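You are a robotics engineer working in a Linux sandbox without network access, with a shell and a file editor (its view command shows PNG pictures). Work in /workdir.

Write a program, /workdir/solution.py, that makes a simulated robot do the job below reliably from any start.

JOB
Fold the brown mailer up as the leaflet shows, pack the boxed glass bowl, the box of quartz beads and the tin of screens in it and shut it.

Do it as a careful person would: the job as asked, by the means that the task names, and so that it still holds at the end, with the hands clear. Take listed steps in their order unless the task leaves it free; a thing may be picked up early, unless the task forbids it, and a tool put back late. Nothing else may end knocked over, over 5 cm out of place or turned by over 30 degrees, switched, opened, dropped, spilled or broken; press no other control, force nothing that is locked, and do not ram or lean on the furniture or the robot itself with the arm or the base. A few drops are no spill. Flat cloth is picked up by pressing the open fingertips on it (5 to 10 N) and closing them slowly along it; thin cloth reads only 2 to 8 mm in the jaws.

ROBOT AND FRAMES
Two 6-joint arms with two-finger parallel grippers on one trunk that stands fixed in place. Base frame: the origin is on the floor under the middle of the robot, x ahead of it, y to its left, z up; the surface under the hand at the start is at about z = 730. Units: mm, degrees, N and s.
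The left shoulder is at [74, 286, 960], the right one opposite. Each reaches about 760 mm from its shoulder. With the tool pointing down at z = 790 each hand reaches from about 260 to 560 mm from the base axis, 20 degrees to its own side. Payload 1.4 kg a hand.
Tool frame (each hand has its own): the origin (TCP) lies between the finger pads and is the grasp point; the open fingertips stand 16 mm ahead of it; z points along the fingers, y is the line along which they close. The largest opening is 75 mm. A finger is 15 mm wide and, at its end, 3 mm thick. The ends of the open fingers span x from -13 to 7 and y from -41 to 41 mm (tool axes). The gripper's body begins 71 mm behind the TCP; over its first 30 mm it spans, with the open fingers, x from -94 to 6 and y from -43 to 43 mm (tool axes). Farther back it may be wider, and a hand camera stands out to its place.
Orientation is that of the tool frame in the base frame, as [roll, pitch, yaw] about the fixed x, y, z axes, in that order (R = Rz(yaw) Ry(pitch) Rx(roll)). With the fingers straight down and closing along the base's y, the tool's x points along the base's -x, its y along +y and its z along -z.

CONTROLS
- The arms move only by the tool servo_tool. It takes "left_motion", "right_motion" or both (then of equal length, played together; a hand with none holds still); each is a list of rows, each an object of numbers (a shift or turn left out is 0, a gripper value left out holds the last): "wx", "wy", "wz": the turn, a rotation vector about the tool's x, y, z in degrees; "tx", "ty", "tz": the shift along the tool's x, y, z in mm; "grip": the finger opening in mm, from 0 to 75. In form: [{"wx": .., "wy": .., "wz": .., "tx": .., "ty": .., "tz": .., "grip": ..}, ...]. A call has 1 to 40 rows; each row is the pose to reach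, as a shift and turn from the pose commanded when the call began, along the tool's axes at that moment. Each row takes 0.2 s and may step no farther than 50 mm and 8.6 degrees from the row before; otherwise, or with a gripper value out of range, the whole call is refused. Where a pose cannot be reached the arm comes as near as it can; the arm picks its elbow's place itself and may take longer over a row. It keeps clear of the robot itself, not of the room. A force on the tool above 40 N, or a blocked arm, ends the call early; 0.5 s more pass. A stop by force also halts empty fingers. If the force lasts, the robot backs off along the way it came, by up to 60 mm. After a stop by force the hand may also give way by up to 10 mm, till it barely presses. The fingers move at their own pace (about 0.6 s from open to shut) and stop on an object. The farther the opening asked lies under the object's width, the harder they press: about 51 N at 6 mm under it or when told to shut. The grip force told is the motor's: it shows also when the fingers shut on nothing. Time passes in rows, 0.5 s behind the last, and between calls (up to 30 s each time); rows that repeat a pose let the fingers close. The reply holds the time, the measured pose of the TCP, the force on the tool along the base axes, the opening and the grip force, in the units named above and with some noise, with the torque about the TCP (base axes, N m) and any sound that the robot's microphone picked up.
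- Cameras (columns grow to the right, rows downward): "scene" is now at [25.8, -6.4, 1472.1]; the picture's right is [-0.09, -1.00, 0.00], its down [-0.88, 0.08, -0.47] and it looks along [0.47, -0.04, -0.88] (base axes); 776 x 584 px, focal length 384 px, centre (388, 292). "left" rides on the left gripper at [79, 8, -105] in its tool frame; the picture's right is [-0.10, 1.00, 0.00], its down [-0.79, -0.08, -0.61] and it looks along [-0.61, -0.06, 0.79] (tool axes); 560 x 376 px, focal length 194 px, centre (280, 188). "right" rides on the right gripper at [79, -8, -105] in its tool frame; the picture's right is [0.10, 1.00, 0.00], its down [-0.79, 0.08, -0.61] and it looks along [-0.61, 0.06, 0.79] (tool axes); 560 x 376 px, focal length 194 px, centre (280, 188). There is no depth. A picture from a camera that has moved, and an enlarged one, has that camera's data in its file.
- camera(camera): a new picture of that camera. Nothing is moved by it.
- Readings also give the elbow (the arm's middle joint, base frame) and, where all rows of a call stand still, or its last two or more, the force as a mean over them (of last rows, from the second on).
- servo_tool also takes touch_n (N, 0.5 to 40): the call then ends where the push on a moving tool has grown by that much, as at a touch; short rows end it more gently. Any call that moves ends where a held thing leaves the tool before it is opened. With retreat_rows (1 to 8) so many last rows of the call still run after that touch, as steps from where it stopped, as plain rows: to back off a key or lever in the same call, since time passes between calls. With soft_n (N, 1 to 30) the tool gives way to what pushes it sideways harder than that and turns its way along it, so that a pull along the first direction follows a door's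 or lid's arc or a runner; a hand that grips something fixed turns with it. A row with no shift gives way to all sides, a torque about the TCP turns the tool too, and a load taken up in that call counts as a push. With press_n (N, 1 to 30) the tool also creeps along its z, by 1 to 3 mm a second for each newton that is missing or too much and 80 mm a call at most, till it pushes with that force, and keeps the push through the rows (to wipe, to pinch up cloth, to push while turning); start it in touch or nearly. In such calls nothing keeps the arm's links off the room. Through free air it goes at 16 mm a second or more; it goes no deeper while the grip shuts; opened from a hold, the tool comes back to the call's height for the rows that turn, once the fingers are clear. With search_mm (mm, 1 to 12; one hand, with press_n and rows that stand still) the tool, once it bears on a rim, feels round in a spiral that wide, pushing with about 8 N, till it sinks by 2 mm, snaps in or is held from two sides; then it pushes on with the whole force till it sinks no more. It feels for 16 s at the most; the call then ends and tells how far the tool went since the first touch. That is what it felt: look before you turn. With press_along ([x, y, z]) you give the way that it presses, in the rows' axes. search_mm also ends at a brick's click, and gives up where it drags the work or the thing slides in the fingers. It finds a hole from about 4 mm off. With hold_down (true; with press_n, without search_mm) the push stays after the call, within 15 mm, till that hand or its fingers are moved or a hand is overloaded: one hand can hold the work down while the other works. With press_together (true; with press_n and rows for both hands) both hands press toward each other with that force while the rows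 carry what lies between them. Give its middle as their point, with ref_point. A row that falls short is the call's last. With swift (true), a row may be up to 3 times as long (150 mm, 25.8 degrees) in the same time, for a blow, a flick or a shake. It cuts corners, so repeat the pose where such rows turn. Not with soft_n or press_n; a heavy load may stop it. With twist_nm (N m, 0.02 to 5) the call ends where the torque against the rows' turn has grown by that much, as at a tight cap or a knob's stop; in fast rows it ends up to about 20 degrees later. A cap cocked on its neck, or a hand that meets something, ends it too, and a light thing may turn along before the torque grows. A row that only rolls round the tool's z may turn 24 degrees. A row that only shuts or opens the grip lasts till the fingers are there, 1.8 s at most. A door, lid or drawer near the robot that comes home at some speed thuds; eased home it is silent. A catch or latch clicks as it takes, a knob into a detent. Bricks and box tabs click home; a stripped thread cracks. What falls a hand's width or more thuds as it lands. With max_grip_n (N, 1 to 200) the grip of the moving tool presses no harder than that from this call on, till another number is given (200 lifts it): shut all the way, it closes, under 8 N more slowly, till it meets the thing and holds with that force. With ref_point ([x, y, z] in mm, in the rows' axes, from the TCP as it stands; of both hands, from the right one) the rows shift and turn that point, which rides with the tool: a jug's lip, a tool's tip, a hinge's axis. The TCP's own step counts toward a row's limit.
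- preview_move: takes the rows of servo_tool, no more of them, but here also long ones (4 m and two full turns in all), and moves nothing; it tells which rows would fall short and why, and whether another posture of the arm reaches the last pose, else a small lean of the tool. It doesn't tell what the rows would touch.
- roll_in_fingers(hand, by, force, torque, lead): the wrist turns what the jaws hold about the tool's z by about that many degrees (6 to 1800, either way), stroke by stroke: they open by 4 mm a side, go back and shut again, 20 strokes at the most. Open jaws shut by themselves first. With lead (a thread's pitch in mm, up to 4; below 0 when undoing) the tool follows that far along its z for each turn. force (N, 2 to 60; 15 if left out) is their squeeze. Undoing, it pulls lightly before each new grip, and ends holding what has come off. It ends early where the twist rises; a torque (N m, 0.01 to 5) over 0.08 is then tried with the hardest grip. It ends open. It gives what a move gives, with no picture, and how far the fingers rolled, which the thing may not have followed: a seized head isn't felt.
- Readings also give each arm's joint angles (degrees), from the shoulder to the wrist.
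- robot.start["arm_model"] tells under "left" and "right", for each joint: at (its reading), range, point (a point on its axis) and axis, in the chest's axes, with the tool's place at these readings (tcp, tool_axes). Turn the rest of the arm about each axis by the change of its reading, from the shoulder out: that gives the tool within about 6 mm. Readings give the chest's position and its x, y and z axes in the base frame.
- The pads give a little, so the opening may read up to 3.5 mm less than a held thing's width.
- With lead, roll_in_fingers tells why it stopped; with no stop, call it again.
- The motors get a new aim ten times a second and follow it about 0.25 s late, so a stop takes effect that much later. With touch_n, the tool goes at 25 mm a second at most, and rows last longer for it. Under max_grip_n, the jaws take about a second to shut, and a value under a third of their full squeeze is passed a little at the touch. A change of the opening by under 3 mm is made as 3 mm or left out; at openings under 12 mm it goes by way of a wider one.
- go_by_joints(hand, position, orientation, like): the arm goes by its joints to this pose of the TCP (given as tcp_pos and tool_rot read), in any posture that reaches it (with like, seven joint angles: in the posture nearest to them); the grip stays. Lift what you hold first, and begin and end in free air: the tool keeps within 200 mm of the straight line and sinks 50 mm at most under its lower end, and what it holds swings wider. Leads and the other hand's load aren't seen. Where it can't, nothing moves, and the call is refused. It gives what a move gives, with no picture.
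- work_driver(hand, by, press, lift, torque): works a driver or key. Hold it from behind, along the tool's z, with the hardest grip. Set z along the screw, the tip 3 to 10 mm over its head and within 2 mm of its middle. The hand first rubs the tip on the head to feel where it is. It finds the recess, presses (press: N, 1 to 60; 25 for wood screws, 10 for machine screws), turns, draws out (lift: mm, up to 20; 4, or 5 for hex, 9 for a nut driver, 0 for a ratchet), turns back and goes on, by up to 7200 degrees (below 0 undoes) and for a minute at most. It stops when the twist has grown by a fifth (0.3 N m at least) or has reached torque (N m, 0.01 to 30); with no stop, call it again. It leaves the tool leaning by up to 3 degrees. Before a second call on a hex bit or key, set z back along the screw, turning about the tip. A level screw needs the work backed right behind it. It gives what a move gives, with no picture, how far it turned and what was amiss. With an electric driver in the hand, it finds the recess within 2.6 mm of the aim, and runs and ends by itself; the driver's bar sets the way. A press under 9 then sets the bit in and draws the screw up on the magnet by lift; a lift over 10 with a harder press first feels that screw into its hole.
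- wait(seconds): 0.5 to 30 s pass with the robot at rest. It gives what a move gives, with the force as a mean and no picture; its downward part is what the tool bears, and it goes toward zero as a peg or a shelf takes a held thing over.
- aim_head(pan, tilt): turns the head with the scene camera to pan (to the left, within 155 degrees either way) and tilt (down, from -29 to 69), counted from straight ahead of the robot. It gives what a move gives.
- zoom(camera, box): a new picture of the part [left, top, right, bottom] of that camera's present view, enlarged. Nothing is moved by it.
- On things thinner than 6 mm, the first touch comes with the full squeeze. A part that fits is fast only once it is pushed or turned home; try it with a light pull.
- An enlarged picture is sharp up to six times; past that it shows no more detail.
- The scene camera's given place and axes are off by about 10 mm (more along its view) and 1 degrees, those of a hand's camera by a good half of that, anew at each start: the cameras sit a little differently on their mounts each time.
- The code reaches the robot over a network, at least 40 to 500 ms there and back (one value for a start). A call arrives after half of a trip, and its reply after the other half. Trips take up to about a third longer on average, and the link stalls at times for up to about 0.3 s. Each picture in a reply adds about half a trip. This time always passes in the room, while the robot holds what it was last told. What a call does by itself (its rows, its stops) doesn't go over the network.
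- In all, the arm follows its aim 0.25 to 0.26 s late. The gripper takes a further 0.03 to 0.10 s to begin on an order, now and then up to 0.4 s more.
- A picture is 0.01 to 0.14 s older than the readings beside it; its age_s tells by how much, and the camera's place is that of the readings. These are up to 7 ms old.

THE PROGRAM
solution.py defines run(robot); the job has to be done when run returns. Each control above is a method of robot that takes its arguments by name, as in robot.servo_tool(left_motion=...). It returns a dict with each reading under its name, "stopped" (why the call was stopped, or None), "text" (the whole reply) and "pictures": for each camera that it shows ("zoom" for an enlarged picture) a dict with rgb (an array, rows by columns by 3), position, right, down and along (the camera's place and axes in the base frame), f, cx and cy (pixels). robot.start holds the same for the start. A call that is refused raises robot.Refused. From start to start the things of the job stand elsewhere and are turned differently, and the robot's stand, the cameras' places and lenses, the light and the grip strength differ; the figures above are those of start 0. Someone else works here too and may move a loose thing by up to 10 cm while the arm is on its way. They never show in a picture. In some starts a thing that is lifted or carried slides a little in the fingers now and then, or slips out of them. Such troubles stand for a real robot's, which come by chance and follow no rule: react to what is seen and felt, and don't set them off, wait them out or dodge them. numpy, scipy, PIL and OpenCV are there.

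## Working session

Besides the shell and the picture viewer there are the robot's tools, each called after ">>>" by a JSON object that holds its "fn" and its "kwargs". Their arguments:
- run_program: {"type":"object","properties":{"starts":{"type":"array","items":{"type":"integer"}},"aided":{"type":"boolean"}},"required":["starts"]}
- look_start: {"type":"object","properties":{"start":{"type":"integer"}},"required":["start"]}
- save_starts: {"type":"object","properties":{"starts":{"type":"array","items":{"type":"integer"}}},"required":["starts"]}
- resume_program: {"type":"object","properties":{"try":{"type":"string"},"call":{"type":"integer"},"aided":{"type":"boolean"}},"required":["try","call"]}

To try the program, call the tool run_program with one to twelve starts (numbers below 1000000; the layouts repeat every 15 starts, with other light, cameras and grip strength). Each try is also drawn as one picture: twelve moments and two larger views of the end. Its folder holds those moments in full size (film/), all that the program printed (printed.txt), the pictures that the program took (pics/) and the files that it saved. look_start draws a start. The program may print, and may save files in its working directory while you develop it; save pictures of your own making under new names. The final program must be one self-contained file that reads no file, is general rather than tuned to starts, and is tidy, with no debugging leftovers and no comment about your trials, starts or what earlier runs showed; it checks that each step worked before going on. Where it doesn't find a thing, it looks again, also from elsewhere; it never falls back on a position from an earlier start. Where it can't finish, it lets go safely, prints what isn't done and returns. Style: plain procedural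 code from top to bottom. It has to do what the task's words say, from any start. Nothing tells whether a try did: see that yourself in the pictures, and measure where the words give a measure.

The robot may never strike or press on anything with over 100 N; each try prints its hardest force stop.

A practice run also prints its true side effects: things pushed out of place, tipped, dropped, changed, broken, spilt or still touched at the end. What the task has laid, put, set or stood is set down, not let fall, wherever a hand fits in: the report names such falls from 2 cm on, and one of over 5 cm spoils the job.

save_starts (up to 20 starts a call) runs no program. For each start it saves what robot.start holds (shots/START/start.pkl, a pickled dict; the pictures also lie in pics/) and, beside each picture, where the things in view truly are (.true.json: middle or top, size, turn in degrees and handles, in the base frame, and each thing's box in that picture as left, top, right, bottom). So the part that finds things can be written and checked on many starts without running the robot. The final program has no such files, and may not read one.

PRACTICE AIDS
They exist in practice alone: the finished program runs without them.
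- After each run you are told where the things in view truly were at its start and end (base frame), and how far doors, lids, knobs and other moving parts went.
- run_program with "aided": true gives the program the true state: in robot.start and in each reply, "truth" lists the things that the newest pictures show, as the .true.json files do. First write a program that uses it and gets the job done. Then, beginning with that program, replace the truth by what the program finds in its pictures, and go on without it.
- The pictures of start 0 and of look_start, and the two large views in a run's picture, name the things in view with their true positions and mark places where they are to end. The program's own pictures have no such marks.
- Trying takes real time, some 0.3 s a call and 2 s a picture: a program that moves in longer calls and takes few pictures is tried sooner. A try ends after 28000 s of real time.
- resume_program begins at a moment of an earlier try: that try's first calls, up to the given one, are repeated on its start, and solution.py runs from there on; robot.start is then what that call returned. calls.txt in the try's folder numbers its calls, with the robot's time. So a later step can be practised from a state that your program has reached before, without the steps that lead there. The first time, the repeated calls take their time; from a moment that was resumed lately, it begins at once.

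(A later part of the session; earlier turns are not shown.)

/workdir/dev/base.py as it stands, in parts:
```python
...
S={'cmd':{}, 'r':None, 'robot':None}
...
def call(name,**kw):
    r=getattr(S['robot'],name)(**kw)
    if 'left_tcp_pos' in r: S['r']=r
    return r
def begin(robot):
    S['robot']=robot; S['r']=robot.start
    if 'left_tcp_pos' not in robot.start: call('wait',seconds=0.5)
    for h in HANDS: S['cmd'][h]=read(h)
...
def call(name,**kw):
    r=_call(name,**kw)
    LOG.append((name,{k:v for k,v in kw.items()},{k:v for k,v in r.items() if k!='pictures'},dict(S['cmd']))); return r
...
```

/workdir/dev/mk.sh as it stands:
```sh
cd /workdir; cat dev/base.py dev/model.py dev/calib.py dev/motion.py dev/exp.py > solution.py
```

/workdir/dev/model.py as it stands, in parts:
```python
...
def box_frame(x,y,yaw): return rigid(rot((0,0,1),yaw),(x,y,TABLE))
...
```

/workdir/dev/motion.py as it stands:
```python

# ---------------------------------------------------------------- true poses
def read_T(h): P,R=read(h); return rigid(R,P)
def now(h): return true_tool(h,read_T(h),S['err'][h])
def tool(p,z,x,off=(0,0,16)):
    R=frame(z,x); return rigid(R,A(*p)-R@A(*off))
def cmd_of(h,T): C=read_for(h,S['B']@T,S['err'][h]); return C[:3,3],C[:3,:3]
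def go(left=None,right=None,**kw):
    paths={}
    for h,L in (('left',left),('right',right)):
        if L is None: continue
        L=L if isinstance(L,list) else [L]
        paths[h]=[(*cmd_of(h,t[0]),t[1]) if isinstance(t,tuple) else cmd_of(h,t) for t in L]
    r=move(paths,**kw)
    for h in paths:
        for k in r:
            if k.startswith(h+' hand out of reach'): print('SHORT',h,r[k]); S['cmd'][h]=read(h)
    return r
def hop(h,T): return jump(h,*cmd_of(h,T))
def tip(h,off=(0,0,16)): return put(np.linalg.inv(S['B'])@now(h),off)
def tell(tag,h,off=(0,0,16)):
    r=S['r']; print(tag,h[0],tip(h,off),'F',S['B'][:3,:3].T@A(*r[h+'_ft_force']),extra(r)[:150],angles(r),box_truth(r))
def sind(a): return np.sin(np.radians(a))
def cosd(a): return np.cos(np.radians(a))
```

>>> {"fn": "run_program", "kwargs": {"starts": [0], "aided": true}}

```text
start 0: the program ran to its end; ended at 25 s after 18 calls; force stops 0; side effects: spares mailer is still touched; spares mailer back is still touched; picture: runs/014_start0/film.png
truly, at the start (base frame, mm): brown mailer middle [441.0, 68.0, 731.0], turned -83.0 degrees; boxed glass bowl middle [322.0, -175.0, 742.0], turned 13.0 degrees; brown mailer inside top [445.0, 68.0, 733.0], turned -83.0 degrees; box of quartz beads middle [299.0, -296.0, 739.0], turned -43.0 degrees; tin of screens middle [421.0, -313.0, 739.0], turned -63.0 degrees; brown mailer front wall middle [349.0, 57.0, 731.0], turned to 0.0 degrees (shut 90.0, open 0.0); brown mailer right front ear middle [364.0, -65.0, 731.0], turned to -0.0 degrees (shut 90.0, open 0.0); brown mailer left front ear middle [336.0, 178.0, 731.0], turned to -0.0 degrees (shut 90.0, open 0.0); brown mailer right inner wall middle [464.0, -130.0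, 731.0], turned to 0.0 degrees (shut 90.0, open 0.0); brown mailer right wall top middle [460.0, -96.0, 731.0], turned to 0.0 degrees (shut 90.0, open 0.0); brown mailer right outer wall middle [456.0, -62.0, 731.0], turned to 0.0 degrees (shut 90.0, open 0.0); brown mailer left outer wall middle [426.0, 197.0, 731.0], turned to 0.0 degrees (shut 90.0, open 0.0); brown mailer left wall top middle [422.0, 231.0, 731.0], turned to 0.0 degrees (shut 90.0, open 0.0); mailer leaflet middle [649.0, -285.0, 863.0], turned -90.0 degrees; brown mailer back wall middle [534.0, 78.0, 731.0], turned to -0.0 degrees (shut 90.0, open 0.0); brown mailer left inner wall middle [418.0, 265.0, 731.0], turned to 0.0 degrees (shut 90.0, open 0.0)
truly, at the end (base frame, mm): brown mailer middle [445.0, 70.0, 731.0], turned -85.0 degrees; boxed glass bowl middle [322.0, -175.0, 742.0], turned 13.0 degrees; brown mailer inside top [449.0, 70.0, 733.0], turned -85.0 degrees; box of quartz beads middle [299.0, -296.0, 739.0], turned -43.0 degrees; tin of screens middle [421.0, -313.0, 739.0], turned -63.0 degrees; brown mailer right back ear middle [546.0, -45.0, 732.0], turned to 0.0 degrees (shut 90.0, open 0.0); brown mailer back wall middle [538.0, 78.0, 731.0], turned to 0.0 degrees (shut 90.0, open 0.0); brown mailer right outer wall middle [456.0, -60.0, 732.0], turned to 0.0 degrees (shut 90.0, open 0.0); brown mailer front wall middle [353.0, 63.0, 732.0], turned to 0.1 degrees (shut 90.0, open 0.0); brown mailer left front ear middle [344.0, 185.0, 732.0], turned to 0.0 degrees (shut 90.0, open 0.0); brown mailer right wall top middle [458.0, -94.0, 732.0], turned to -0.0 degrees (shut 90.0, open 0.0); brown mailer right inner wall middle [461.0, -128.0, 732.0], turned to -0.0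 degrees (shut 90.0, open 0.0); brown mailer right front ear middle [364.0, -59.0, 732.0], turned to 0.0 degrees (shut 90.0, open 0.0); brown mailer right lid wing middle [639.0, -25.0, 732.0], turned to 0.0 degrees (shut 90.0, open 0.0); brown mailer lid middle [629.0, 85.0, 732.0], turned to 0.0 degrees (shut 90.0, open 0.0); brown mailer left outer wall middle [435.0, 200.0, 732.0], turned to 0.0 degrees (shut 90.0, open 0.0)
truly, parts that move: brown mailer front wall turns from 90 (shut) to 0 (open) degrees: 0 at the start, 0 to 0.1 on the way, 0.1 at the end; brown mailer right front ear turns from 90 (shut) to 0 (open) degrees: -0 at the start, -0 to -0 on the way, 0 at the end; brown mailer left front ear turns from 90 (shut) to 0 (open) degrees: -0 at the start, -0 to -0 on the way, 0 at the end; brown mailer right inner wall turns from 90 (shut) to 0 (open) degrees: 0 at the start, 0 to 0 on the way, -0 at the end; brown mailer right wall top turns from 90 (shut) to 0 (open) degrees: 0 at the start, 0 to 0 on the way, -0 at the end; brown mailer right outer wall turns from 90 (shut) to 0 (open) degrees: 0 at the start, 0 to 0 on the way, 0 at the end; brown mailer left outer wall turns from 90 (shut) to 0 (open) degrees: 0 at the start, 0 to 0 on the way, 0 at the end; brown mailer left wall top turns from 90 (shut) to 0 (open) degrees: 0 at the start, 0 to 0 on the way, -0 at the end
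hold r [ 43.8 -59.5   0.9] F [-7.  -3.3 10. ]  {} ([441, 68, 731], -83, 0)
down l [-129.2   61.     0.9] F [-1.9  2.6  2.3]  {} ([441, 68, 731], -83, 0)
in l [-116.4   63.4    1.2] F [-2.8  2.3  2.2]  {} ([445, 70, 731], -85, 0)
3 l [-115.9   63.4    2.5] F [-1.8  0.  -2.3]  {} ([445, 70, 731], -85, 0)
6 l [-113.4   61.8    6.1] F [ 0.2 -0.5 -2.5]  {} ([445, 70, 731], -85, 0)
10 l [-110.8   60.1    9.7] F [ 1.9 -4.4 -3.1]  {} ([445, 70, 731], -85, 0)
20 l [-108.3   59.1   18.8] F [ 0.4 -0.1 -2.7]  {} ([445, 70, 731], -85, 0)
30 l [-106.2   58.6   27.6] F [-1.6  2.2 -0.6]  {} ([445, 70, 731], -85, 0)
40 l [-100.2   58.9   36.1] F [-0.2  0.1 -2.9]  {} ([445, 70, 731], -85, 0)
50 l [-95.2  59.2  44. ] F [-0.7  0.3 -3.4]  {} ([445, 70, 731], -85, 0)
off l [-153.8   57.9   45.5] F [ 3.2 -4.2 -1.5]  {} ([445, 70, 731], -85, 0)
wait l [-154.    58.1   45.4] F [ 1.  -2.6 -1.2]  {} ([445, 70, 731], -85, 0)
```

```bash
cd /workdir; cat > dev/exp.py <<'EOF'
def run(robot):
    begin(robot); S['cam']=robot.start['pictures']['scene']
    S['err']=pickle.load(open('/workdir/runs/009_start0/err.pkl','rb')); S['B']=box_frame(441,68,7)
    L=lambda x,z,w:tool((x,25,z),(.1,0,-1),(0,1,0),(0,-w/2,16))
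    hop('left',L(-126,60,70))
    H=lambda z:tool((75,25,z),(.2,.6,-1),(0,-1,0),(6,0,16))
    hop('right',H(100)); go(right=[(H(100),0),H(12),H(-10)]); tell('hold','right',(6,0,16))
    go([(L(-126,60,70),70),L(-126,8,70),L(-126,-1,70)]); tell('down','left',(0,-35,16))
    go((L(-126,-1.5,70),36)); off=(0,-18,16); tell('in','left',off)
    call('zoom',camera='left',box=[190,110,370,230])
    for a in (3,6,10,20,30,40,50):
        go(L(-61.5-47*cosd(a),58*sind(a)+1,36)); tell(a,'left',off)
        if a in (10,30,50): call('zoom',camera='left',box=[190,110,370,230])
    go(L(-150,45,36)); tell('off','left',off)
    call('wait',seconds=5); tell('wait','left',off)
EOF
sh dev/mk.sh
```

```text
(no output)
```

>>> {"fn": "run_program", "kwargs": {"starts": [0], "aided": true}}

```text
start 0: the program ran to its end; ended at 26 s after 18 calls; force stops 0; side effects: none; picture: runs/015_start0/film.png
truly, at the start (base frame, mm): brown mailer middle [441.0, 68.0, 731.0], turned -83.0 degrees; boxed glass bowl middle [322.0, -175.0, 742.0], turned 13.0 degrees; brown mailer inside top [445.0, 68.0, 733.0], turned -83.0 degrees; box of quartz beads middle [299.0, -296.0, 739.0], turned -43.0 degrees; tin of screens middle [421.0, -313.0, 739.0], turned -63.0 degrees; brown mailer front wall middle [349.0, 57.0, 731.0], turned to 0.0 degrees (shut 90.0, open 0.0); brown mailer right front ear middle [364.0, -65.0, 731.0], turned to -0.0 degrees (shut 90.0, open 0.0); brown mailer left front ear middle [336.0, 178.0, 731.0], turned to -0.0 degrees (shut 90.0, open 0.0); brown mailer right inner wall middle [464.0, -130.0, 731.0], turned to 0.0 degrees (shut 90.0, open 0.0); brown mailer right wall top middle [460.0, -96.0, 731.0], turned to 0.0 degrees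 (shut 90.0, open 0.0); brown mailer right outer wall middle [456.0, -62.0, 731.0], turned to 0.0 degrees (shut 90.0, open 0.0); brown mailer left outer wall middle [426.0, 197.0, 731.0], turned to 0.0 degrees (shut 90.0, open 0.0); brown mailer left wall top middle [422.0, 231.0, 731.0], turned to 0.0 degrees (shut 90.0, open 0.0); mailer leaflet middle [649.0, -285.0, 863.0], turned -90.0 degrees; brown mailer back wall middle [534.0, 78.0, 731.0], turned to -0.0 degrees (shut 90.0, open 0.0); brown mailer left inner wall middle [418.0, 265.0, 731.0], turned to 0.0 degrees (shut 90.0, open 0.0)
truly, at the end (base frame, mm): brown mailer middle [446.0, 88.0, 732.0], turned -87.0 degrees; boxed glass bowl middle [322.0, -175.0, 742.0], turned 13.0 degrees; brown mailer inside top [450.0, 88.0, 733.0], turned -87.0 degrees; box of quartz beads middle [299.0, -296.0, 739.0], turned -43.0 degrees; tin of screens middle [421.0, -313.0, 739.0], turned -63.0 degrees; brown mailer front wall middle [354.0, 84.0, 732.0], turned to 0.0 degrees (shut 90.0, open 0.0); brown mailer back wall middle [539.0, 92.0, 732.0], turned to -0.0 degrees (shut 90.0, open 0.0); brown mailer right front ear middle [360.0, -38.0, 732.0], turned to 0.1 degrees (shut 90.0, open 0.0); brown mailer left back ear middle [532.0, 215.0, 732.0], turned to 0.0 degrees (shut 90.0, open 0.0); brown mailer left front ear middle [349.0, 206.0, 732.0], turned to 0.0 degrees (shut 90.0, open 0.0); brown mailer lid middle [631.0, 97.0, 731.0], turned to 0.0 degrees (shut 90.0, open 0.0); brown mailer right back ear middle [544.0, -30.0, 732.0], turned to 0.0 degrees (shut 90.0, open 0.0); brown mailer left outer wall middle [440.0, 218.0, 732.0], turned to -0.0 degrees (shut 90.0, open 0.0); brown mailer right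 outer wall middle [452.0, -42.0, 732.0], turned to -0.0 degrees (shut 90.0, open 0.0); brown mailer left lid wing middle [626.0, 207.0, 732.0], turned to 0.0 degrees (shut 90.0, open 0.0); brown mailer left wall top middle [438.0, 253.0, 732.0], turned to 0.0 degrees (shut 90.0, open 0.0)
truly, parts that move: brown mailer front wall turns from 90 (shut) to 0 (open) degrees: 0 at the start, 0 to 0 on the way, 0 at the end; brown mailer right front ear turns from 90 (shut) to 0 (open) degrees: -0 at the start, -0 to 0.1 on the way, 0.1 at the end; brown mailer left front ear turns from 90 (shut) to 0 (open) degrees: -0 at the start, -0 to -0 on the way, 0 at the end; brown mailer right inner wall turns from 90 (shut) to 0 (open) degrees: 0 at the start, 0 to 0 on the way, 0 at the end; brown mailer right wall top turns from 90 (shut) to 0 (open) degrees: 0 at the start, 0 to 0 on the way, 0 at the end; brown mailer right outer wall turns from 90 (shut) to 0 (open) degrees: 0 at the start, 0 to 0 on the way, -0 at the end; brown mailer left outer wall turns from 90 (shut) to 0 (open) degrees: 0 at the start, 0 to 0 on the way, -0 at the end; brown mailer left wall top turns from 90 (shut) to 0 (open) degrees: 0 at the start, 0 to 0 on the way, 0 at the end
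SHORT right row 2 (row 2: the arm would meet the other arm; short by 4.0 mm and 0.0 degrees)
hold r [74.4 24.8 76.7] F [0.8 0.2 0.9] right hand out of reach, approached as far as the arm can: row 2 (row 2: the arm would meet the other arm; short by 4.0 mm and 0.0 degrees) {} ([441, 68, 731], -83, 0)
down l [-128.6   25.3    1.1] F [-0.7 -0.6  1.5]  {} ([441, 68, 731], -83, 0)
in l [-113.4   26.9    1.2] F [-2.4  2.8  1.2]  {} ([446, 88, 732], -87, 0)
3 l [-112.1   25.7    2.4] F [ 0.1 -0.1 -1.7]  {} ([446, 88, 732], -87, 0)
6 l [-111.6   25.2    5.6] F [ 1.9 -2.  -1.9]  {} ([446, 88, 732], -87, 0)
10 l [-110.9   24.9    9.8] F [ 0.2 -1.2 -2.8]  {} ([446, 88, 732], -87, 0)
20 l [-108.2   24.3   18.9] F [ 0.3 -0.4 -2.8]  {} ([446, 88, 732], -87, 0)
30 l [-106.2   23.7   28. ] F [-0.5 -0.2 -2.9]  {} ([446, 88, 732], -87, 0)
40 l [-100.6   24.4   36.4] F [ 0.5 -0.8 -1.9]  {} ([446, 88, 732], -87, 0)
50 l [-95.2  24.4  44.1] F [-0.6  0.1 -2.8]  {} ([446, 88, 732], -87, 0)
off l [-153.7   23.    45.6] F [ 3.2 -3.9 -2.9]  {} ([446, 88, 732], -87, 0)
wait l [-153.8   23.2   45.6] F [ 1.7 -2.8 -1.4]  {} ([446, 88, 732], -87, 0)
```

```bash
cd /workdir; cat > dev/exp.py <<'EOF'
def run(robot):
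    begin(robot); S['cam']=robot.start['pictures']['scene']
    S['err']=pickle.load(open('/workdir/runs/009_start0/err.pkl','rb')); S['B']=box_frame(441,68,7)
    L=lambda y,z,w:tool((0,y,z),(0,-.1,-1),(-1,0,0),(0,w/2,16))
    hop('left',L(231,60,70))
    H=lambda z:tool((0,-40,z),(.2,.3,-1),(-1,-.5,0),(6,0,16))
    hop('right',H(100)); go(right=[(H(100),0),H(12),H(-6)]); tell('hold','right',(6,0,16))
    go([(L(231,60,70),70),L(231,8,70),L(231,-1,70)]); tell('down','left',(0,35,16))
    go((L(231,-1.5,70),36)); off=(0,18,16); tell('in','left',off)
    call('zoom',camera='left',box=[190,110,370,230])
    for a in (3,6,10,20,30,40,50):
        go(L(168.3+45*cosd(a),56*sind(a)+1,36)); tell(a,'left',off)
        if a in (10,30,50): call('zoom',camera='left',box=[190,110,370,230])
    go(L(260,45,36)); tell('off','left',off)
    call('wait',seconds=5); tell('wait','left',off)
EOF
sh dev/mk.sh
```

```text
(no output)
```

>>> {"fn": "run_program", "kwargs": {"starts": [0], "aided": true}}

```text
start 0: the program ran to its end; ended at 26 s after 18 calls; force stops 0; side effects: spares mailer is still touched; picture: runs/016_start0/film.png
truly, at the start (base frame, mm): brown mailer middle [441.0, 68.0, 731.0], turned -83.0 degrees; boxed glass bowl middle [322.0, -175.0, 742.0], turned 13.0 degrees; brown mailer inside top [445.0, 68.0, 733.0], turned -83.0 degrees; box of quartz beads middle [299.0, -296.0, 739.0], turned -43.0 degrees; tin of screens middle [421.0, -313.0, 739.0], turned -63.0 degrees; brown mailer front wall middle [349.0, 57.0, 731.0], turned to 0.0 degrees (shut 90.0, open 0.0); brown mailer right front ear middle [364.0, -65.0, 731.0], turned to -0.0 degrees (shut 90.0, open 0.0); brown mailer left front ear middle [336.0, 178.0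, 731.0], turned to -0.0 degrees (shut 90.0, open 0.0); brown mailer right inner wall middle [464.0, -130.0, 731.0], turned to 0.0 degrees (shut 90.0, open 0.0); brown mailer right wall top middle [460.0, -96.0, 731.0], turned to 0.0 degrees (shut 90.0, open 0.0); brown mailer right outer wall middle [456.0, -62.0, 731.0], turned to 0.0 degrees (shut 90.0, open 0.0); brown mailer left outer wall middle [426.0, 197.0, 731.0], turned to 0.0 degrees (shut 90.0, open 0.0); brown mailer left wall top middle [422.0, 231.0, 731.0], turned to 0.0 degrees (shut 90.0, open 0.0); mailer leaflet middle [649.0, -285.0, 863.0], turned -90.0 degrees; brown mailer back wall middle [534.0, 78.0, 731.0], turned to -0.0 degrees (shut 90.0, open 0.0); brown mailer left inner wall middle [418.0, 265.0, 731.0], turned to 0.0 degrees (shut 90.0, open 0.0)
truly, at the end (base frame, mm): brown mailer middle [442.0, 67.0, 731.0], turned -83.0 degrees; boxed glass bowl middle [322.0, -175.0, 742.0], turned 13.0 degrees; brown mailer inside top [446.0, 67.0, 733.0], turned -83.0 degrees; box of quartz beads middle [299.0, -296.0, 739.0], turned -43.0 degrees; tin of screens middle [421.0, -313.0, 739.0], turned -63.0 degrees; brown mailer left inner wall middle [418.0, 264.0, 732.0], turned to 0.3 degrees (shut 90.0, open 0.0); brown mailer right outer wall middle [457.0, -63.0, 732.0], turned to 0.0 degrees (shut 90.0, open 0.0); brown mailer left wall top middle [422.0, 230.0, 732.0], turned to 0.2 degrees (shut 90.0, open 0.0); brown mailer back wall middle [534.0, 78.0, 731.0], turned to 0.0 degrees (shut 90.0, open 0.0); brown mailer front wall middle [349.0, 56.0, 732.0], turned to 0.1 degrees (shut 90.0, open 0.0); brown mailer right back ear middle [547.0, -44.0, 731.0], turned to 0.0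 degrees (shut 90.0, open 0.0); brown mailer right wall top middle [461.0, -97.0, 732.0], turned to -0.0 degrees (shut 90.0, open 0.0); brown mailer right front ear middle [365.0, -66.0, 732.0], turned to 0.0 degrees (shut 90.0, open 0.0); brown mailer left outer wall middle [426.0, 196.0, 732.0], turned to 0.0 degrees (shut 90.0, open 0.0); brown mailer right inner wall middle [465.0, -131.0, 732.0], turned to -0.0 degrees (shut 90.0, open 0.0); brown mailer left front ear middle [336.0, 177.0, 732.0], turned to -0.0 degrees (shut 90.0, open 0.0)
truly, parts that move: brown mailer front wall turns from 90 (shut) to 0 (open) degrees: 0 at the start, 0 to 0.1 on the way, 0.1 at the end; brown mailer right front ear turns from 90 (shut) to 0 (open) degrees: -0 at the start, -0 to -0 on the way, 0 at the end; brown mailer left front ear turns from 90 (shut) to 0 (open) degrees: -0 at the start, -0 to -0 on the way, -0 at the end; brown mailer right inner wall turns from 90 (shut) to 0 (open) degrees: 0 at the start, 0 to 0 on the way, -0 at the end; brown mailer right wall top turns from 90 (shut) to 0 (open) degrees: 0 at the start, 0 to 0 on the way, -0 at the end; brown mailer right outer wall turns from 90 (shut) to 0 (open) degrees: 0 at the start, 0 to 0 on the way, 0 at the end; brown mailer left outer wall turns from 90 (shut) to 0 (open) degrees: 0 at the start, 0 to 3.6 on the way, 0 at the end; brown mailer left wall top turns from 90 (shut) to 0 (open) degrees: 0 at the start, 0 to 3.8 on the way, 0.2 at the end
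hold r [ -0.3 -40.5   1.1] F [-6.8 -5.2  9.7]  {} ([441, 68, 731], -83, 0)
down l [ -2.1 232.1   2.1] F [-0.4 -0.7  1.3]  {} ([441, 68, 731], -83, 0)
in l [ -2.3 224.2   1.7] F [-2.7  4.5  2.3]  {} ([441, 67, 731], -83, 0)
3 l [ -2.1 224.    2.6] F [-0.4  4.1 -1.6]  {} ([441, 67, 731], -83, 0)
6 l [ -2.  224.    5.8] F [ 2.4  3.  -2. ]  {'left outer wall': 1.2} ([441, 67, 731], -83, 0)
10 l [ -1.9 223.5   9.2] F [ 0.   3.6 -1.7]  {'left inner wall': 1.1, 'left wall top': 1.3, 'left outer wall': 1.9} ([441, 67, 731], -83, 0)
20 l [ -1.9 222.3  18.5] F [-0.3  4.6 -1.9]  {'left inner wall': 3.5, 'left wall top': 3.8, 'left outer wall': 3.6} ([441, 67, 731], -83, 0)
30 l [ -3.1 211.   27.3] F [ 4.1  0.1 -2.7]  {} ([441, 67, 731], -83, 0)
40 l [ -0.9 204.8  35.3] F [ 2.2  0.5 -3.5]  {} ([442, 67, 731], -83, 0)
50 l [ -2.5 199.   42.5] F [ 0.3  0.2 -2.2]  {} ([442, 67, 731], -83, 0)
off l [ -0.2 259.1  43.4] F [ 2.1  0.2 -0.9]  {} ([442, 67, 731], -83, 0)
wait l [ -0.4 259.1  43.4] F [ 2.2  0.8 -0.1]  {} ([442, 67, 731], -83, 0)
```

```bash
cd /workdir; cat > dev/exp.py <<'EOF'
def run(robot):
    begin(robot); S['cam']=robot.start['pictures']['scene']
    S['err']=pickle.load(open('/workdir/runs/009_start0/err.pkl','rb')); S['B']=box_frame(441,68,7)
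    L=lambda y,z,w:tool((-88,y,z),(0,-.15,-1),(-1,0,0),(0,w/2,16))
    hop('left',L(155,60,70))
    H=lambda z:tool((-88,-70,z),(.2,.3,-1),(-1,-.5,0),(6,0,16))
    hop('right',H(100)); go(right=[(H(100),0),H(12),H(-6)]); tell('hold','right',(6,0,16))
    go([(L(155,60,70),70),L(155,8,70),L(155,-2.5,70)]); tell('down','left',(0,35,16))
    go((L(155,-3.5,70),34)); off=(0,17,16); tell('in','left',off)
    for a in (3,6,10,15,20,25,30,35,40,45,50,55,60):
        go(L(95+57*cosd(a)-14,56*sind(a)+1,34)); tell(a,'left',off)
        if a in (10,30,50): call('zoom',camera='left',box=[190,110,370,230])
    go(L(170,52,34)); tell('off','left',off)
    call('wait',seconds=5); tell('wait','left',off)
EOF
sh dev/mk.sh
```

```text
(no output)
```

>>> {"fn": "run_program", "kwargs": {"starts": [0], "aided": true}}

```text
start 0: the program ran to its end; ended at 32 s after 23 calls; force stops 0; side effects: spares mailer front is still touched; picture: runs/017_start0/film.png
truly, at the start (base frame, mm): brown mailer middle [441.0, 68.0, 731.0], turned -83.0 degrees; boxed glass bowl middle [322.0, -175.0, 742.0], turned 13.0 degrees; brown mailer inside top [445.0, 68.0, 733.0], turned -83.0 degrees; box of quartz beads middle [299.0, -296.0, 739.0], turned -43.0 degrees; tin of screens middle [421.0, -313.0, 739.0], turned -63.0 degrees; brown mailer front wall middle [349.0, 57.0, 731.0], turned to 0.0 degrees (shut 90.0, open 0.0); brown mailer right front ear middle [364.0, -65.0, 731.0], turned to -0.0 degrees (shut 90.0, open 0.0); brown mailer left front ear middle [336.0, 178.0, 731.0], turned to -0.0 degrees (shut 90.0, open 0.0); brown mailer right inner wall middle [464.0, -130.0, 731.0], turned to 0.0 degrees (shut 90.0, open 0.0); brown mailer right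 wall top middle [460.0, -96.0, 731.0], turned to 0.0 degrees (shut 90.0, open 0.0); brown mailer right outer wall middle [456.0, -62.0, 731.0], turned to 0.0 degrees (shut 90.0, open 0.0); brown mailer left outer wall middle [426.0, 197.0, 731.0], turned to 0.0 degrees (shut 90.0, open 0.0); brown mailer left wall top middle [422.0, 231.0, 731.0], turned to 0.0 degrees (shut 90.0, open 0.0); mailer leaflet middle [649.0, -285.0, 863.0], turned -90.0 degrees; brown mailer back wall middle [534.0, 78.0, 731.0], turned to -0.0 degrees (shut 90.0, open 0.0); brown mailer left inner wall middle [418.0, 265.0, 731.0], turned to 0.0 degrees (shut 90.0, open 0.0)
truly, at the end (base frame, mm): brown mailer middle [441.0, 68.0, 732.0], turned -83.0 degrees; boxed glass bowl middle [322.0, -175.0, 742.0], turned 13.0 degrees; brown mailer inside top [445.0, 68.0, 733.0], turned -83.0 degrees; box of quartz beads middle [299.0, -296.0, 739.0], turned -43.0 degrees; tin of screens middle [421.0, -313.0, 739.0], turned -63.0 degrees; brown mailer right front ear middle [364.0, -65.0, 731.0], turned to 0.0 degrees (shut 90.0, open 0.0); brown mailer left front ear middle [336.0, 176.0, 743.0], turned to 25.1 degrees (shut 90.0, open 0.0); brown mailer front wall middle [349.0, 57.0, 731.0], turned to 0.0 degrees (shut 90.0, open 0.0); brown mailer right outer wall middle [456.0, -62.0, 732.0], turned to 0.0 degrees (shut 90.0, open 0.0); brown mailer left wall top middle [422.0, 231.0, 732.0], turned to -0.0 degrees (shut 90.0, open 0.0); brown mailer left outer wall middle [426.0, 197.0, 732.0], turned to -0.0 degrees (shut 90.0, open 0.0); brown mailer left inner wall middle [418.0, 265.0, 732.0], turned to -0.0 degrees (shut 90.0, open 0.0); brown mailer right wall top middle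 [460.0, -96.0, 732.0], turned to -0.0 degrees (shut 90.0, open 0.0); brown mailer right inner wall middle [464.0, -130.0, 732.0], turned to -0.0 degrees (shut 90.0, open 0.0); brown mailer right back ear middle [547.0, -43.0, 732.0], turned to -0.0 degrees (shut 90.0, open 0.0); brown mailer back wall middle [534.0, 78.0, 732.0], turned to -0.0 degrees (shut 90.0, open 0.0)
truly, parts that move: brown mailer front wall turns from 90 (shut) to 0 (open) degrees: 0 at the start, 0 to 0 on the way, 0 at the end; brown mailer right front ear turns from 90 (shut) to 0 (open) degrees: -0 at the start, -0 to -0 on the way, 0 at the end; brown mailer left front ear turns from 90 (shut) to 0 (open) degrees: -0 at the start, -0 to 56.4 on the way, 25.1 at the end; brown mailer right inner wall turns from 90 (shut) to 0 (open) degrees: 0 at the start, 0 to 0 on the way, -0 at the end; brown mailer right wall top turns from 90 (shut) to 0 (open) degrees: 0 at the start, 0 to 0 on the way, -0 at the end; brown mailer right outer wall turns from 90 (shut) to 0 (open) degrees: 0 at the start, 0 to 0 on the way, 0 at the end; brown mailer left outer wall turns from 90 (shut) to 0 (open) degrees: 0 at the start, 0 to 0 on the way, -0 at the end; brown mailer left wall top turns from 90 (shut) to 0 (open) degrees: 0 at the start, 0 to 0 on the way, -0 at the end
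hold r [-88.9 -69.8   0.7] F [-3.9 -4.2 13.7]  {} ([441, 68, 732], -83, 0)
down l [-89.4 156.9  -0.1] F [-0.2 -0.5  2.8]  {} ([441, 68, 732], -83, 0)
in l [-90.3 149.1   0.3] F [-2.1  2.8  5.4]  {} ([441, 68, 732], -83, 0)
3 l [-90.  149.    2.7] F [ 0.6  2.2 -2.2]  {'left front ear': 1.7} ([441, 68, 732], -83, 0)
6 l [-89.8 148.9   5.6] F [ 3.2  1.2 -3.6]  {'left front ear': 4.6} ([441, 68, 732], -83, 0)
10 l [-89.8 148.4   8.5] F [ 0.5  2.3 -2.4]  {'left front ear': 7.4} ([441, 68, 732], -83, 0)
15 l [-89.8 147.4  13.2] F [-0.1  4.  -3.2]  {'left front ear': 12.5} ([441, 68, 732], -83, 0)
20 l [-90.3 146.1  17.6] F [ 3.4  4.4 -3.6]  {'left front ear': 17.0} ([441, 68, 732], -83, 0)
25 l [-90.  144.6  22.5] F [ 0.7  4.6 -1.3]  {'left front ear': 22.1} ([441, 68, 732], -83, 0)
30 l [-90.2 142.7  27.4] F [ 0.3  3.6 -2.1]  {'left front ear': 27.6} ([441, 68, 732], -83, 0)
35 l [-90.6 139.7  31.7] F [ 1.7  4.4 -2.2]  {'left front ear': 32.6} ([441, 68, 732], -83, 0)
40 l [-90.3 137.2  35.7] F [-0.6  5.1  0.9]  {'left front ear': 37.6} ([441, 68, 732], -83, 0)
45 l [-90.4 134.1  39.5] F [-0.4  5.4 -1.1]  {'left front ear': 42.5} ([441, 68, 732], -83, 0)
50 l [-90.6 131.   42.5] F [-0.3  6.   0.8]  {'left front ear': 46.9} ([441, 68, 732], -83, 0)
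55 l [-90.4 127.6  45.4] F [-0.3  5.2  0.9]  {'left front ear': 51.3} ([441, 68, 732], -83, 0)
60 l [-90.5 123.5  48.6] F [0.7 4.9 1.9]  {'left front ear': 56.4} ([441, 68, 732], -83, 0)
off l [-88.6 170.9  51. ] F [ 2.9 -1.2 -1.4]  {'left front ear': 25.1} ([441, 68, 732], -83, 0)
wait l [-88.7 171.   50.9] F [ 2.3 -0.8 -1.9]  {'left front ear': 25.1} ([441, 68, 732], -83, 0)
```

```bash
cd /workdir && ls -la . dev && cat dev/base.py
```

```text
.:
total 48
drwxr-xr-x  7 agent agent  4096 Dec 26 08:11 .
drwxr-xr-x 22 root  root   4096 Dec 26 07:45 ..
drwxr-xr-x  2 agent agent  4096 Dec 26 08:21 dev
drwxr-xr-x  2 agent agent  4096 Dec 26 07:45 pics
drwxr-xr-x 19 agent agent  4096 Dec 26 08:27 runs
drwxr-xr-x 17 agent agent  4096 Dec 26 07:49 shots
-rw-r--r--  1 agent agent 13937 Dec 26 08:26 solution.py
drwxr-xr-x  3 agent agent  4096 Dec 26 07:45 start0

dev:
total 68
drwxr-xr-x 2 agent agent 4096 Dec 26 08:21 .
drwxr-xr-x 7 agent agent 4096 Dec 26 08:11 ..
-rw-r--r-- 1 agent agent 4505 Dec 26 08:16 base.py
-rw-r--r-- 1 agent agent 2484 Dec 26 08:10 calib.py
-rw-r--r-- 1 agent agent  874 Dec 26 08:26 exp.py
-rw-r--r-- 1 agent agent 1887 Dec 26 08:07 geo0.py
-rw-r--r-- 1 agent agent 1027 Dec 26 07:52 kin.py
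-rw-r--r-- 1 agent agent   94 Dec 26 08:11 mk.sh
-rw-r--r-- 1 agent agent 4957 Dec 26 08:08 model.py
-rw-r--r-- 1 agent agent  464 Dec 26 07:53 mont.py
-rw-r--r-- 1 agent agent 1117 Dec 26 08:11 motion.py
-rw-r--r-- 1 agent agent 1311 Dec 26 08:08 t_cal.py
-rw-r--r-- 1 agent agent 1238 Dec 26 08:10 t_cal2.py
-rw-r--r-- 1 agent agent 2644 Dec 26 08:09 t_err.py
-rw-r--r-- 1 agent agent  573 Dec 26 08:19 t_stiff.py
import numpy as np, cv2, pickle, time, os
from scipy.spatial.transform import Rotation as Ro, Slerp
np.set_printoptions(precision=1,suppress=True,linewidth=200)
A=lambda *v: np.array(v,float)
def unit(v): v=np.asarray(v,float); return v/np.linalg.norm(v)
def rot(ax,deg): return Ro.from_rotvec(unit(ax)*np.radians(deg)).as_matrix()
def rpy(e): return Ro.from_euler('xyz',e,degrees=True).as_matrix()
def to_rpy(R): return Ro.from_matrix(R).as_euler('xyz',degrees=True).tolist()
def frame(z,x):
    z=unit(z); x=unit(np.asarray(x,float)-z*np.dot(x,z)); return np.array([x,np.cross(z,x),z]).T

# ---------------------------------------------------------------- arm model
BASE={'left':A(60,300,960),'right':A(60,-300,960)}
def ik(h,P,R):
    """joint angles q1,q2,q3,q4,q5,q6 and the margin to the nearest limit"""
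    W=P-166.3*R[:,2]-44*R[:,0]-BASE[h]
    az=np.arctan2(W[1],W[0]); e=A(np.cos(az),np.sin(az),0); n=A(-e[1],e[0],0)
    z=R[:,2]; f=unit(z-n*(z@n)); up=np.cross(f,n)
    pitch=np.degrees(np.arctan2(-f[2],f@e))
    Q=W-74*f-20*e; r,hh=Q@e,Q[2]; d=np.hypot(r,hh); L1,L2=264,np.hypot(245,60)
    c=(d*d-L1*L1-L2*L2)/(2*L1*L2); b=np.arccos(np.clip(c,-1,1))
    q2=np.degrees(np.arctan2(r,hh)-np.arctan2(L2*np.sin(b),L1+L2*np.cos(b)))
    q3=np.degrees(b+np.arctan2(60,245)); q4=(90+pitch-q2-q3+180)%360-180
    q5=np.degrees(np.arcsin(z@n)); q6=np.degrees(np.arctan2(R[:,0]@np.cross(z,-up),R[:,0]@-up))
    q=A(np.degrees(az),q2,q3,q4,q5,q6)
    m=min(118-q2,q2+88,175-q3,88-abs(q4),88-abs(q5),118-abs(q6),(L1+L2-d)/2)
    return q,m

S={'cmd':{}, 'r':None, 'robot':None}
HANDS=('left','right')
def read(h): r=S['r']; return A(*r[h+'_tcp_pos']),rpy(r[h+'_tool_rot'])
def call(name,**kw):
    r=getattr(S['robot'],name)(**kw)
    if 'left_tcp_pos' in r: S['r']=r
    return r
def begin(robot):
    S['robot']=robot; S['r']=robot.start
    if 'left_tcp_pos' not in robot.start: call('wait',seconds=0.5)
    for h in HANDS: S['cmd'][h]=read(h)
def jump(h,P,R):
    r=call('go_by_joints',hand=h,position=[float(v) for v in P],orientation=to_rpy(R)); S['cmd'][h]=(A(*P),R); return r
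def densify(paths,step,turn):
    n=len(next(iter(paths.values()))); out={h:[] for h in paths}; last={h:S['cmd'][h] for h in paths}
    for i in range(n):
        k=1
        for h in paths:
            P,R=paths[h][i][:2]; k=max(k,np.linalg.norm(P-last[h][0])/step,np.degrees(Ro.from_matrix(last[h][1].T@R).magnitude())/turn)
        k=int(np.ceil(k-1e-6))
        for h in paths:
            P,R=paths[h][i][:2]; g=paths[h][i][2] if len(paths[h][i])>2 else None; P0,R0=last[h]; w=Ro.from_matrix(R0.T@R).as_rotvec()
            out[h]+=[(P0+(P-P0)*j/k,R0@Ro.from_rotvec(w*j/k).as_matrix(),g) for j in range(1,k+1)]; last[h]=(P,R)
    return out
def rows(h,path):
    P0,R0=S['cmd'][h]; o=[]
    for P,R,g in path:
        d=dict(zip(('tx','ty','tz','wx','wy','wz'),map(float,[*(R0.T@(P-P0)),*Ro.from_matrix(R0.T@R).as_rotvec(degrees=True)])))
        if g is not None: d['grip']=float(g)
        o.append(d)
    return o
def move(paths,step=30,turn=8,**kw):
    d=densify(paths,step,turn); n=len(next(iter(d.values())))
    for i in range(0,n,40):
        r=call('servo_tool',**{h+'_motion':rows(h,d[h][i:i+40]) for h in d},**kw)
        for h in d: S['cmd'][h]=d[h][i:i+40][-1][:2]
        if r['stopped']:
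            print('STOP',r['stopped'])
            for h in d: S['cmd'][h]=read(h)
            break
    return r
def zoom_at(P,mm,cam=None,name='scene'):
    cam=cam or S['cam']
    q=np.array([cam['right'],cam['down'],cam['along']])@(np.array(P)-cam['position'])
    u,v=q[:2]/q[2]*cam['f']+[cam['cx'],cam['cy']]; w=mm*cam['f']/q[2]
    return call('zoom',camera=name,box=[u-w,v-w*.752,u+w,v+w*.752])
def extra(r):
    return ' | '.join(l for l in r['text'].split('\n') if not l.startswith(('left_','right_','chest','head','clock','left joints','right joints')))
def angles(r):
    return {t['name'][13:]:t['now'] for t in r.get('truth',[]) if 'now' in t and abs(t['now'])>0.4}
def box_truth(r):
    for t in r.get('truth',[]):
        if t['name']=='brown mailer': return [int(v) for v in t['centre']],int(t['yaw']),t['tilt']
def say(tag,h):
    r=S['r']; P,R=read(h); Pc,Rc=S['cmd'][h]
    print(tag,h[0],P,'e',P-Pc,'F',A(*r[h+'_ft_force']),extra(r),angles(r),box_truth(r))
LOG=[]
_call=call
def call(name,**kw):
    r=_call(name,**kw)
    LOG.append((name,{k:v for k,v in kw.items()},{k:v for k,v in r.items() if k!='pictures'},dict(S['cmd']))); return r
def dump(): pickle.dump(LOG,open('log.pkl','wb'))
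```

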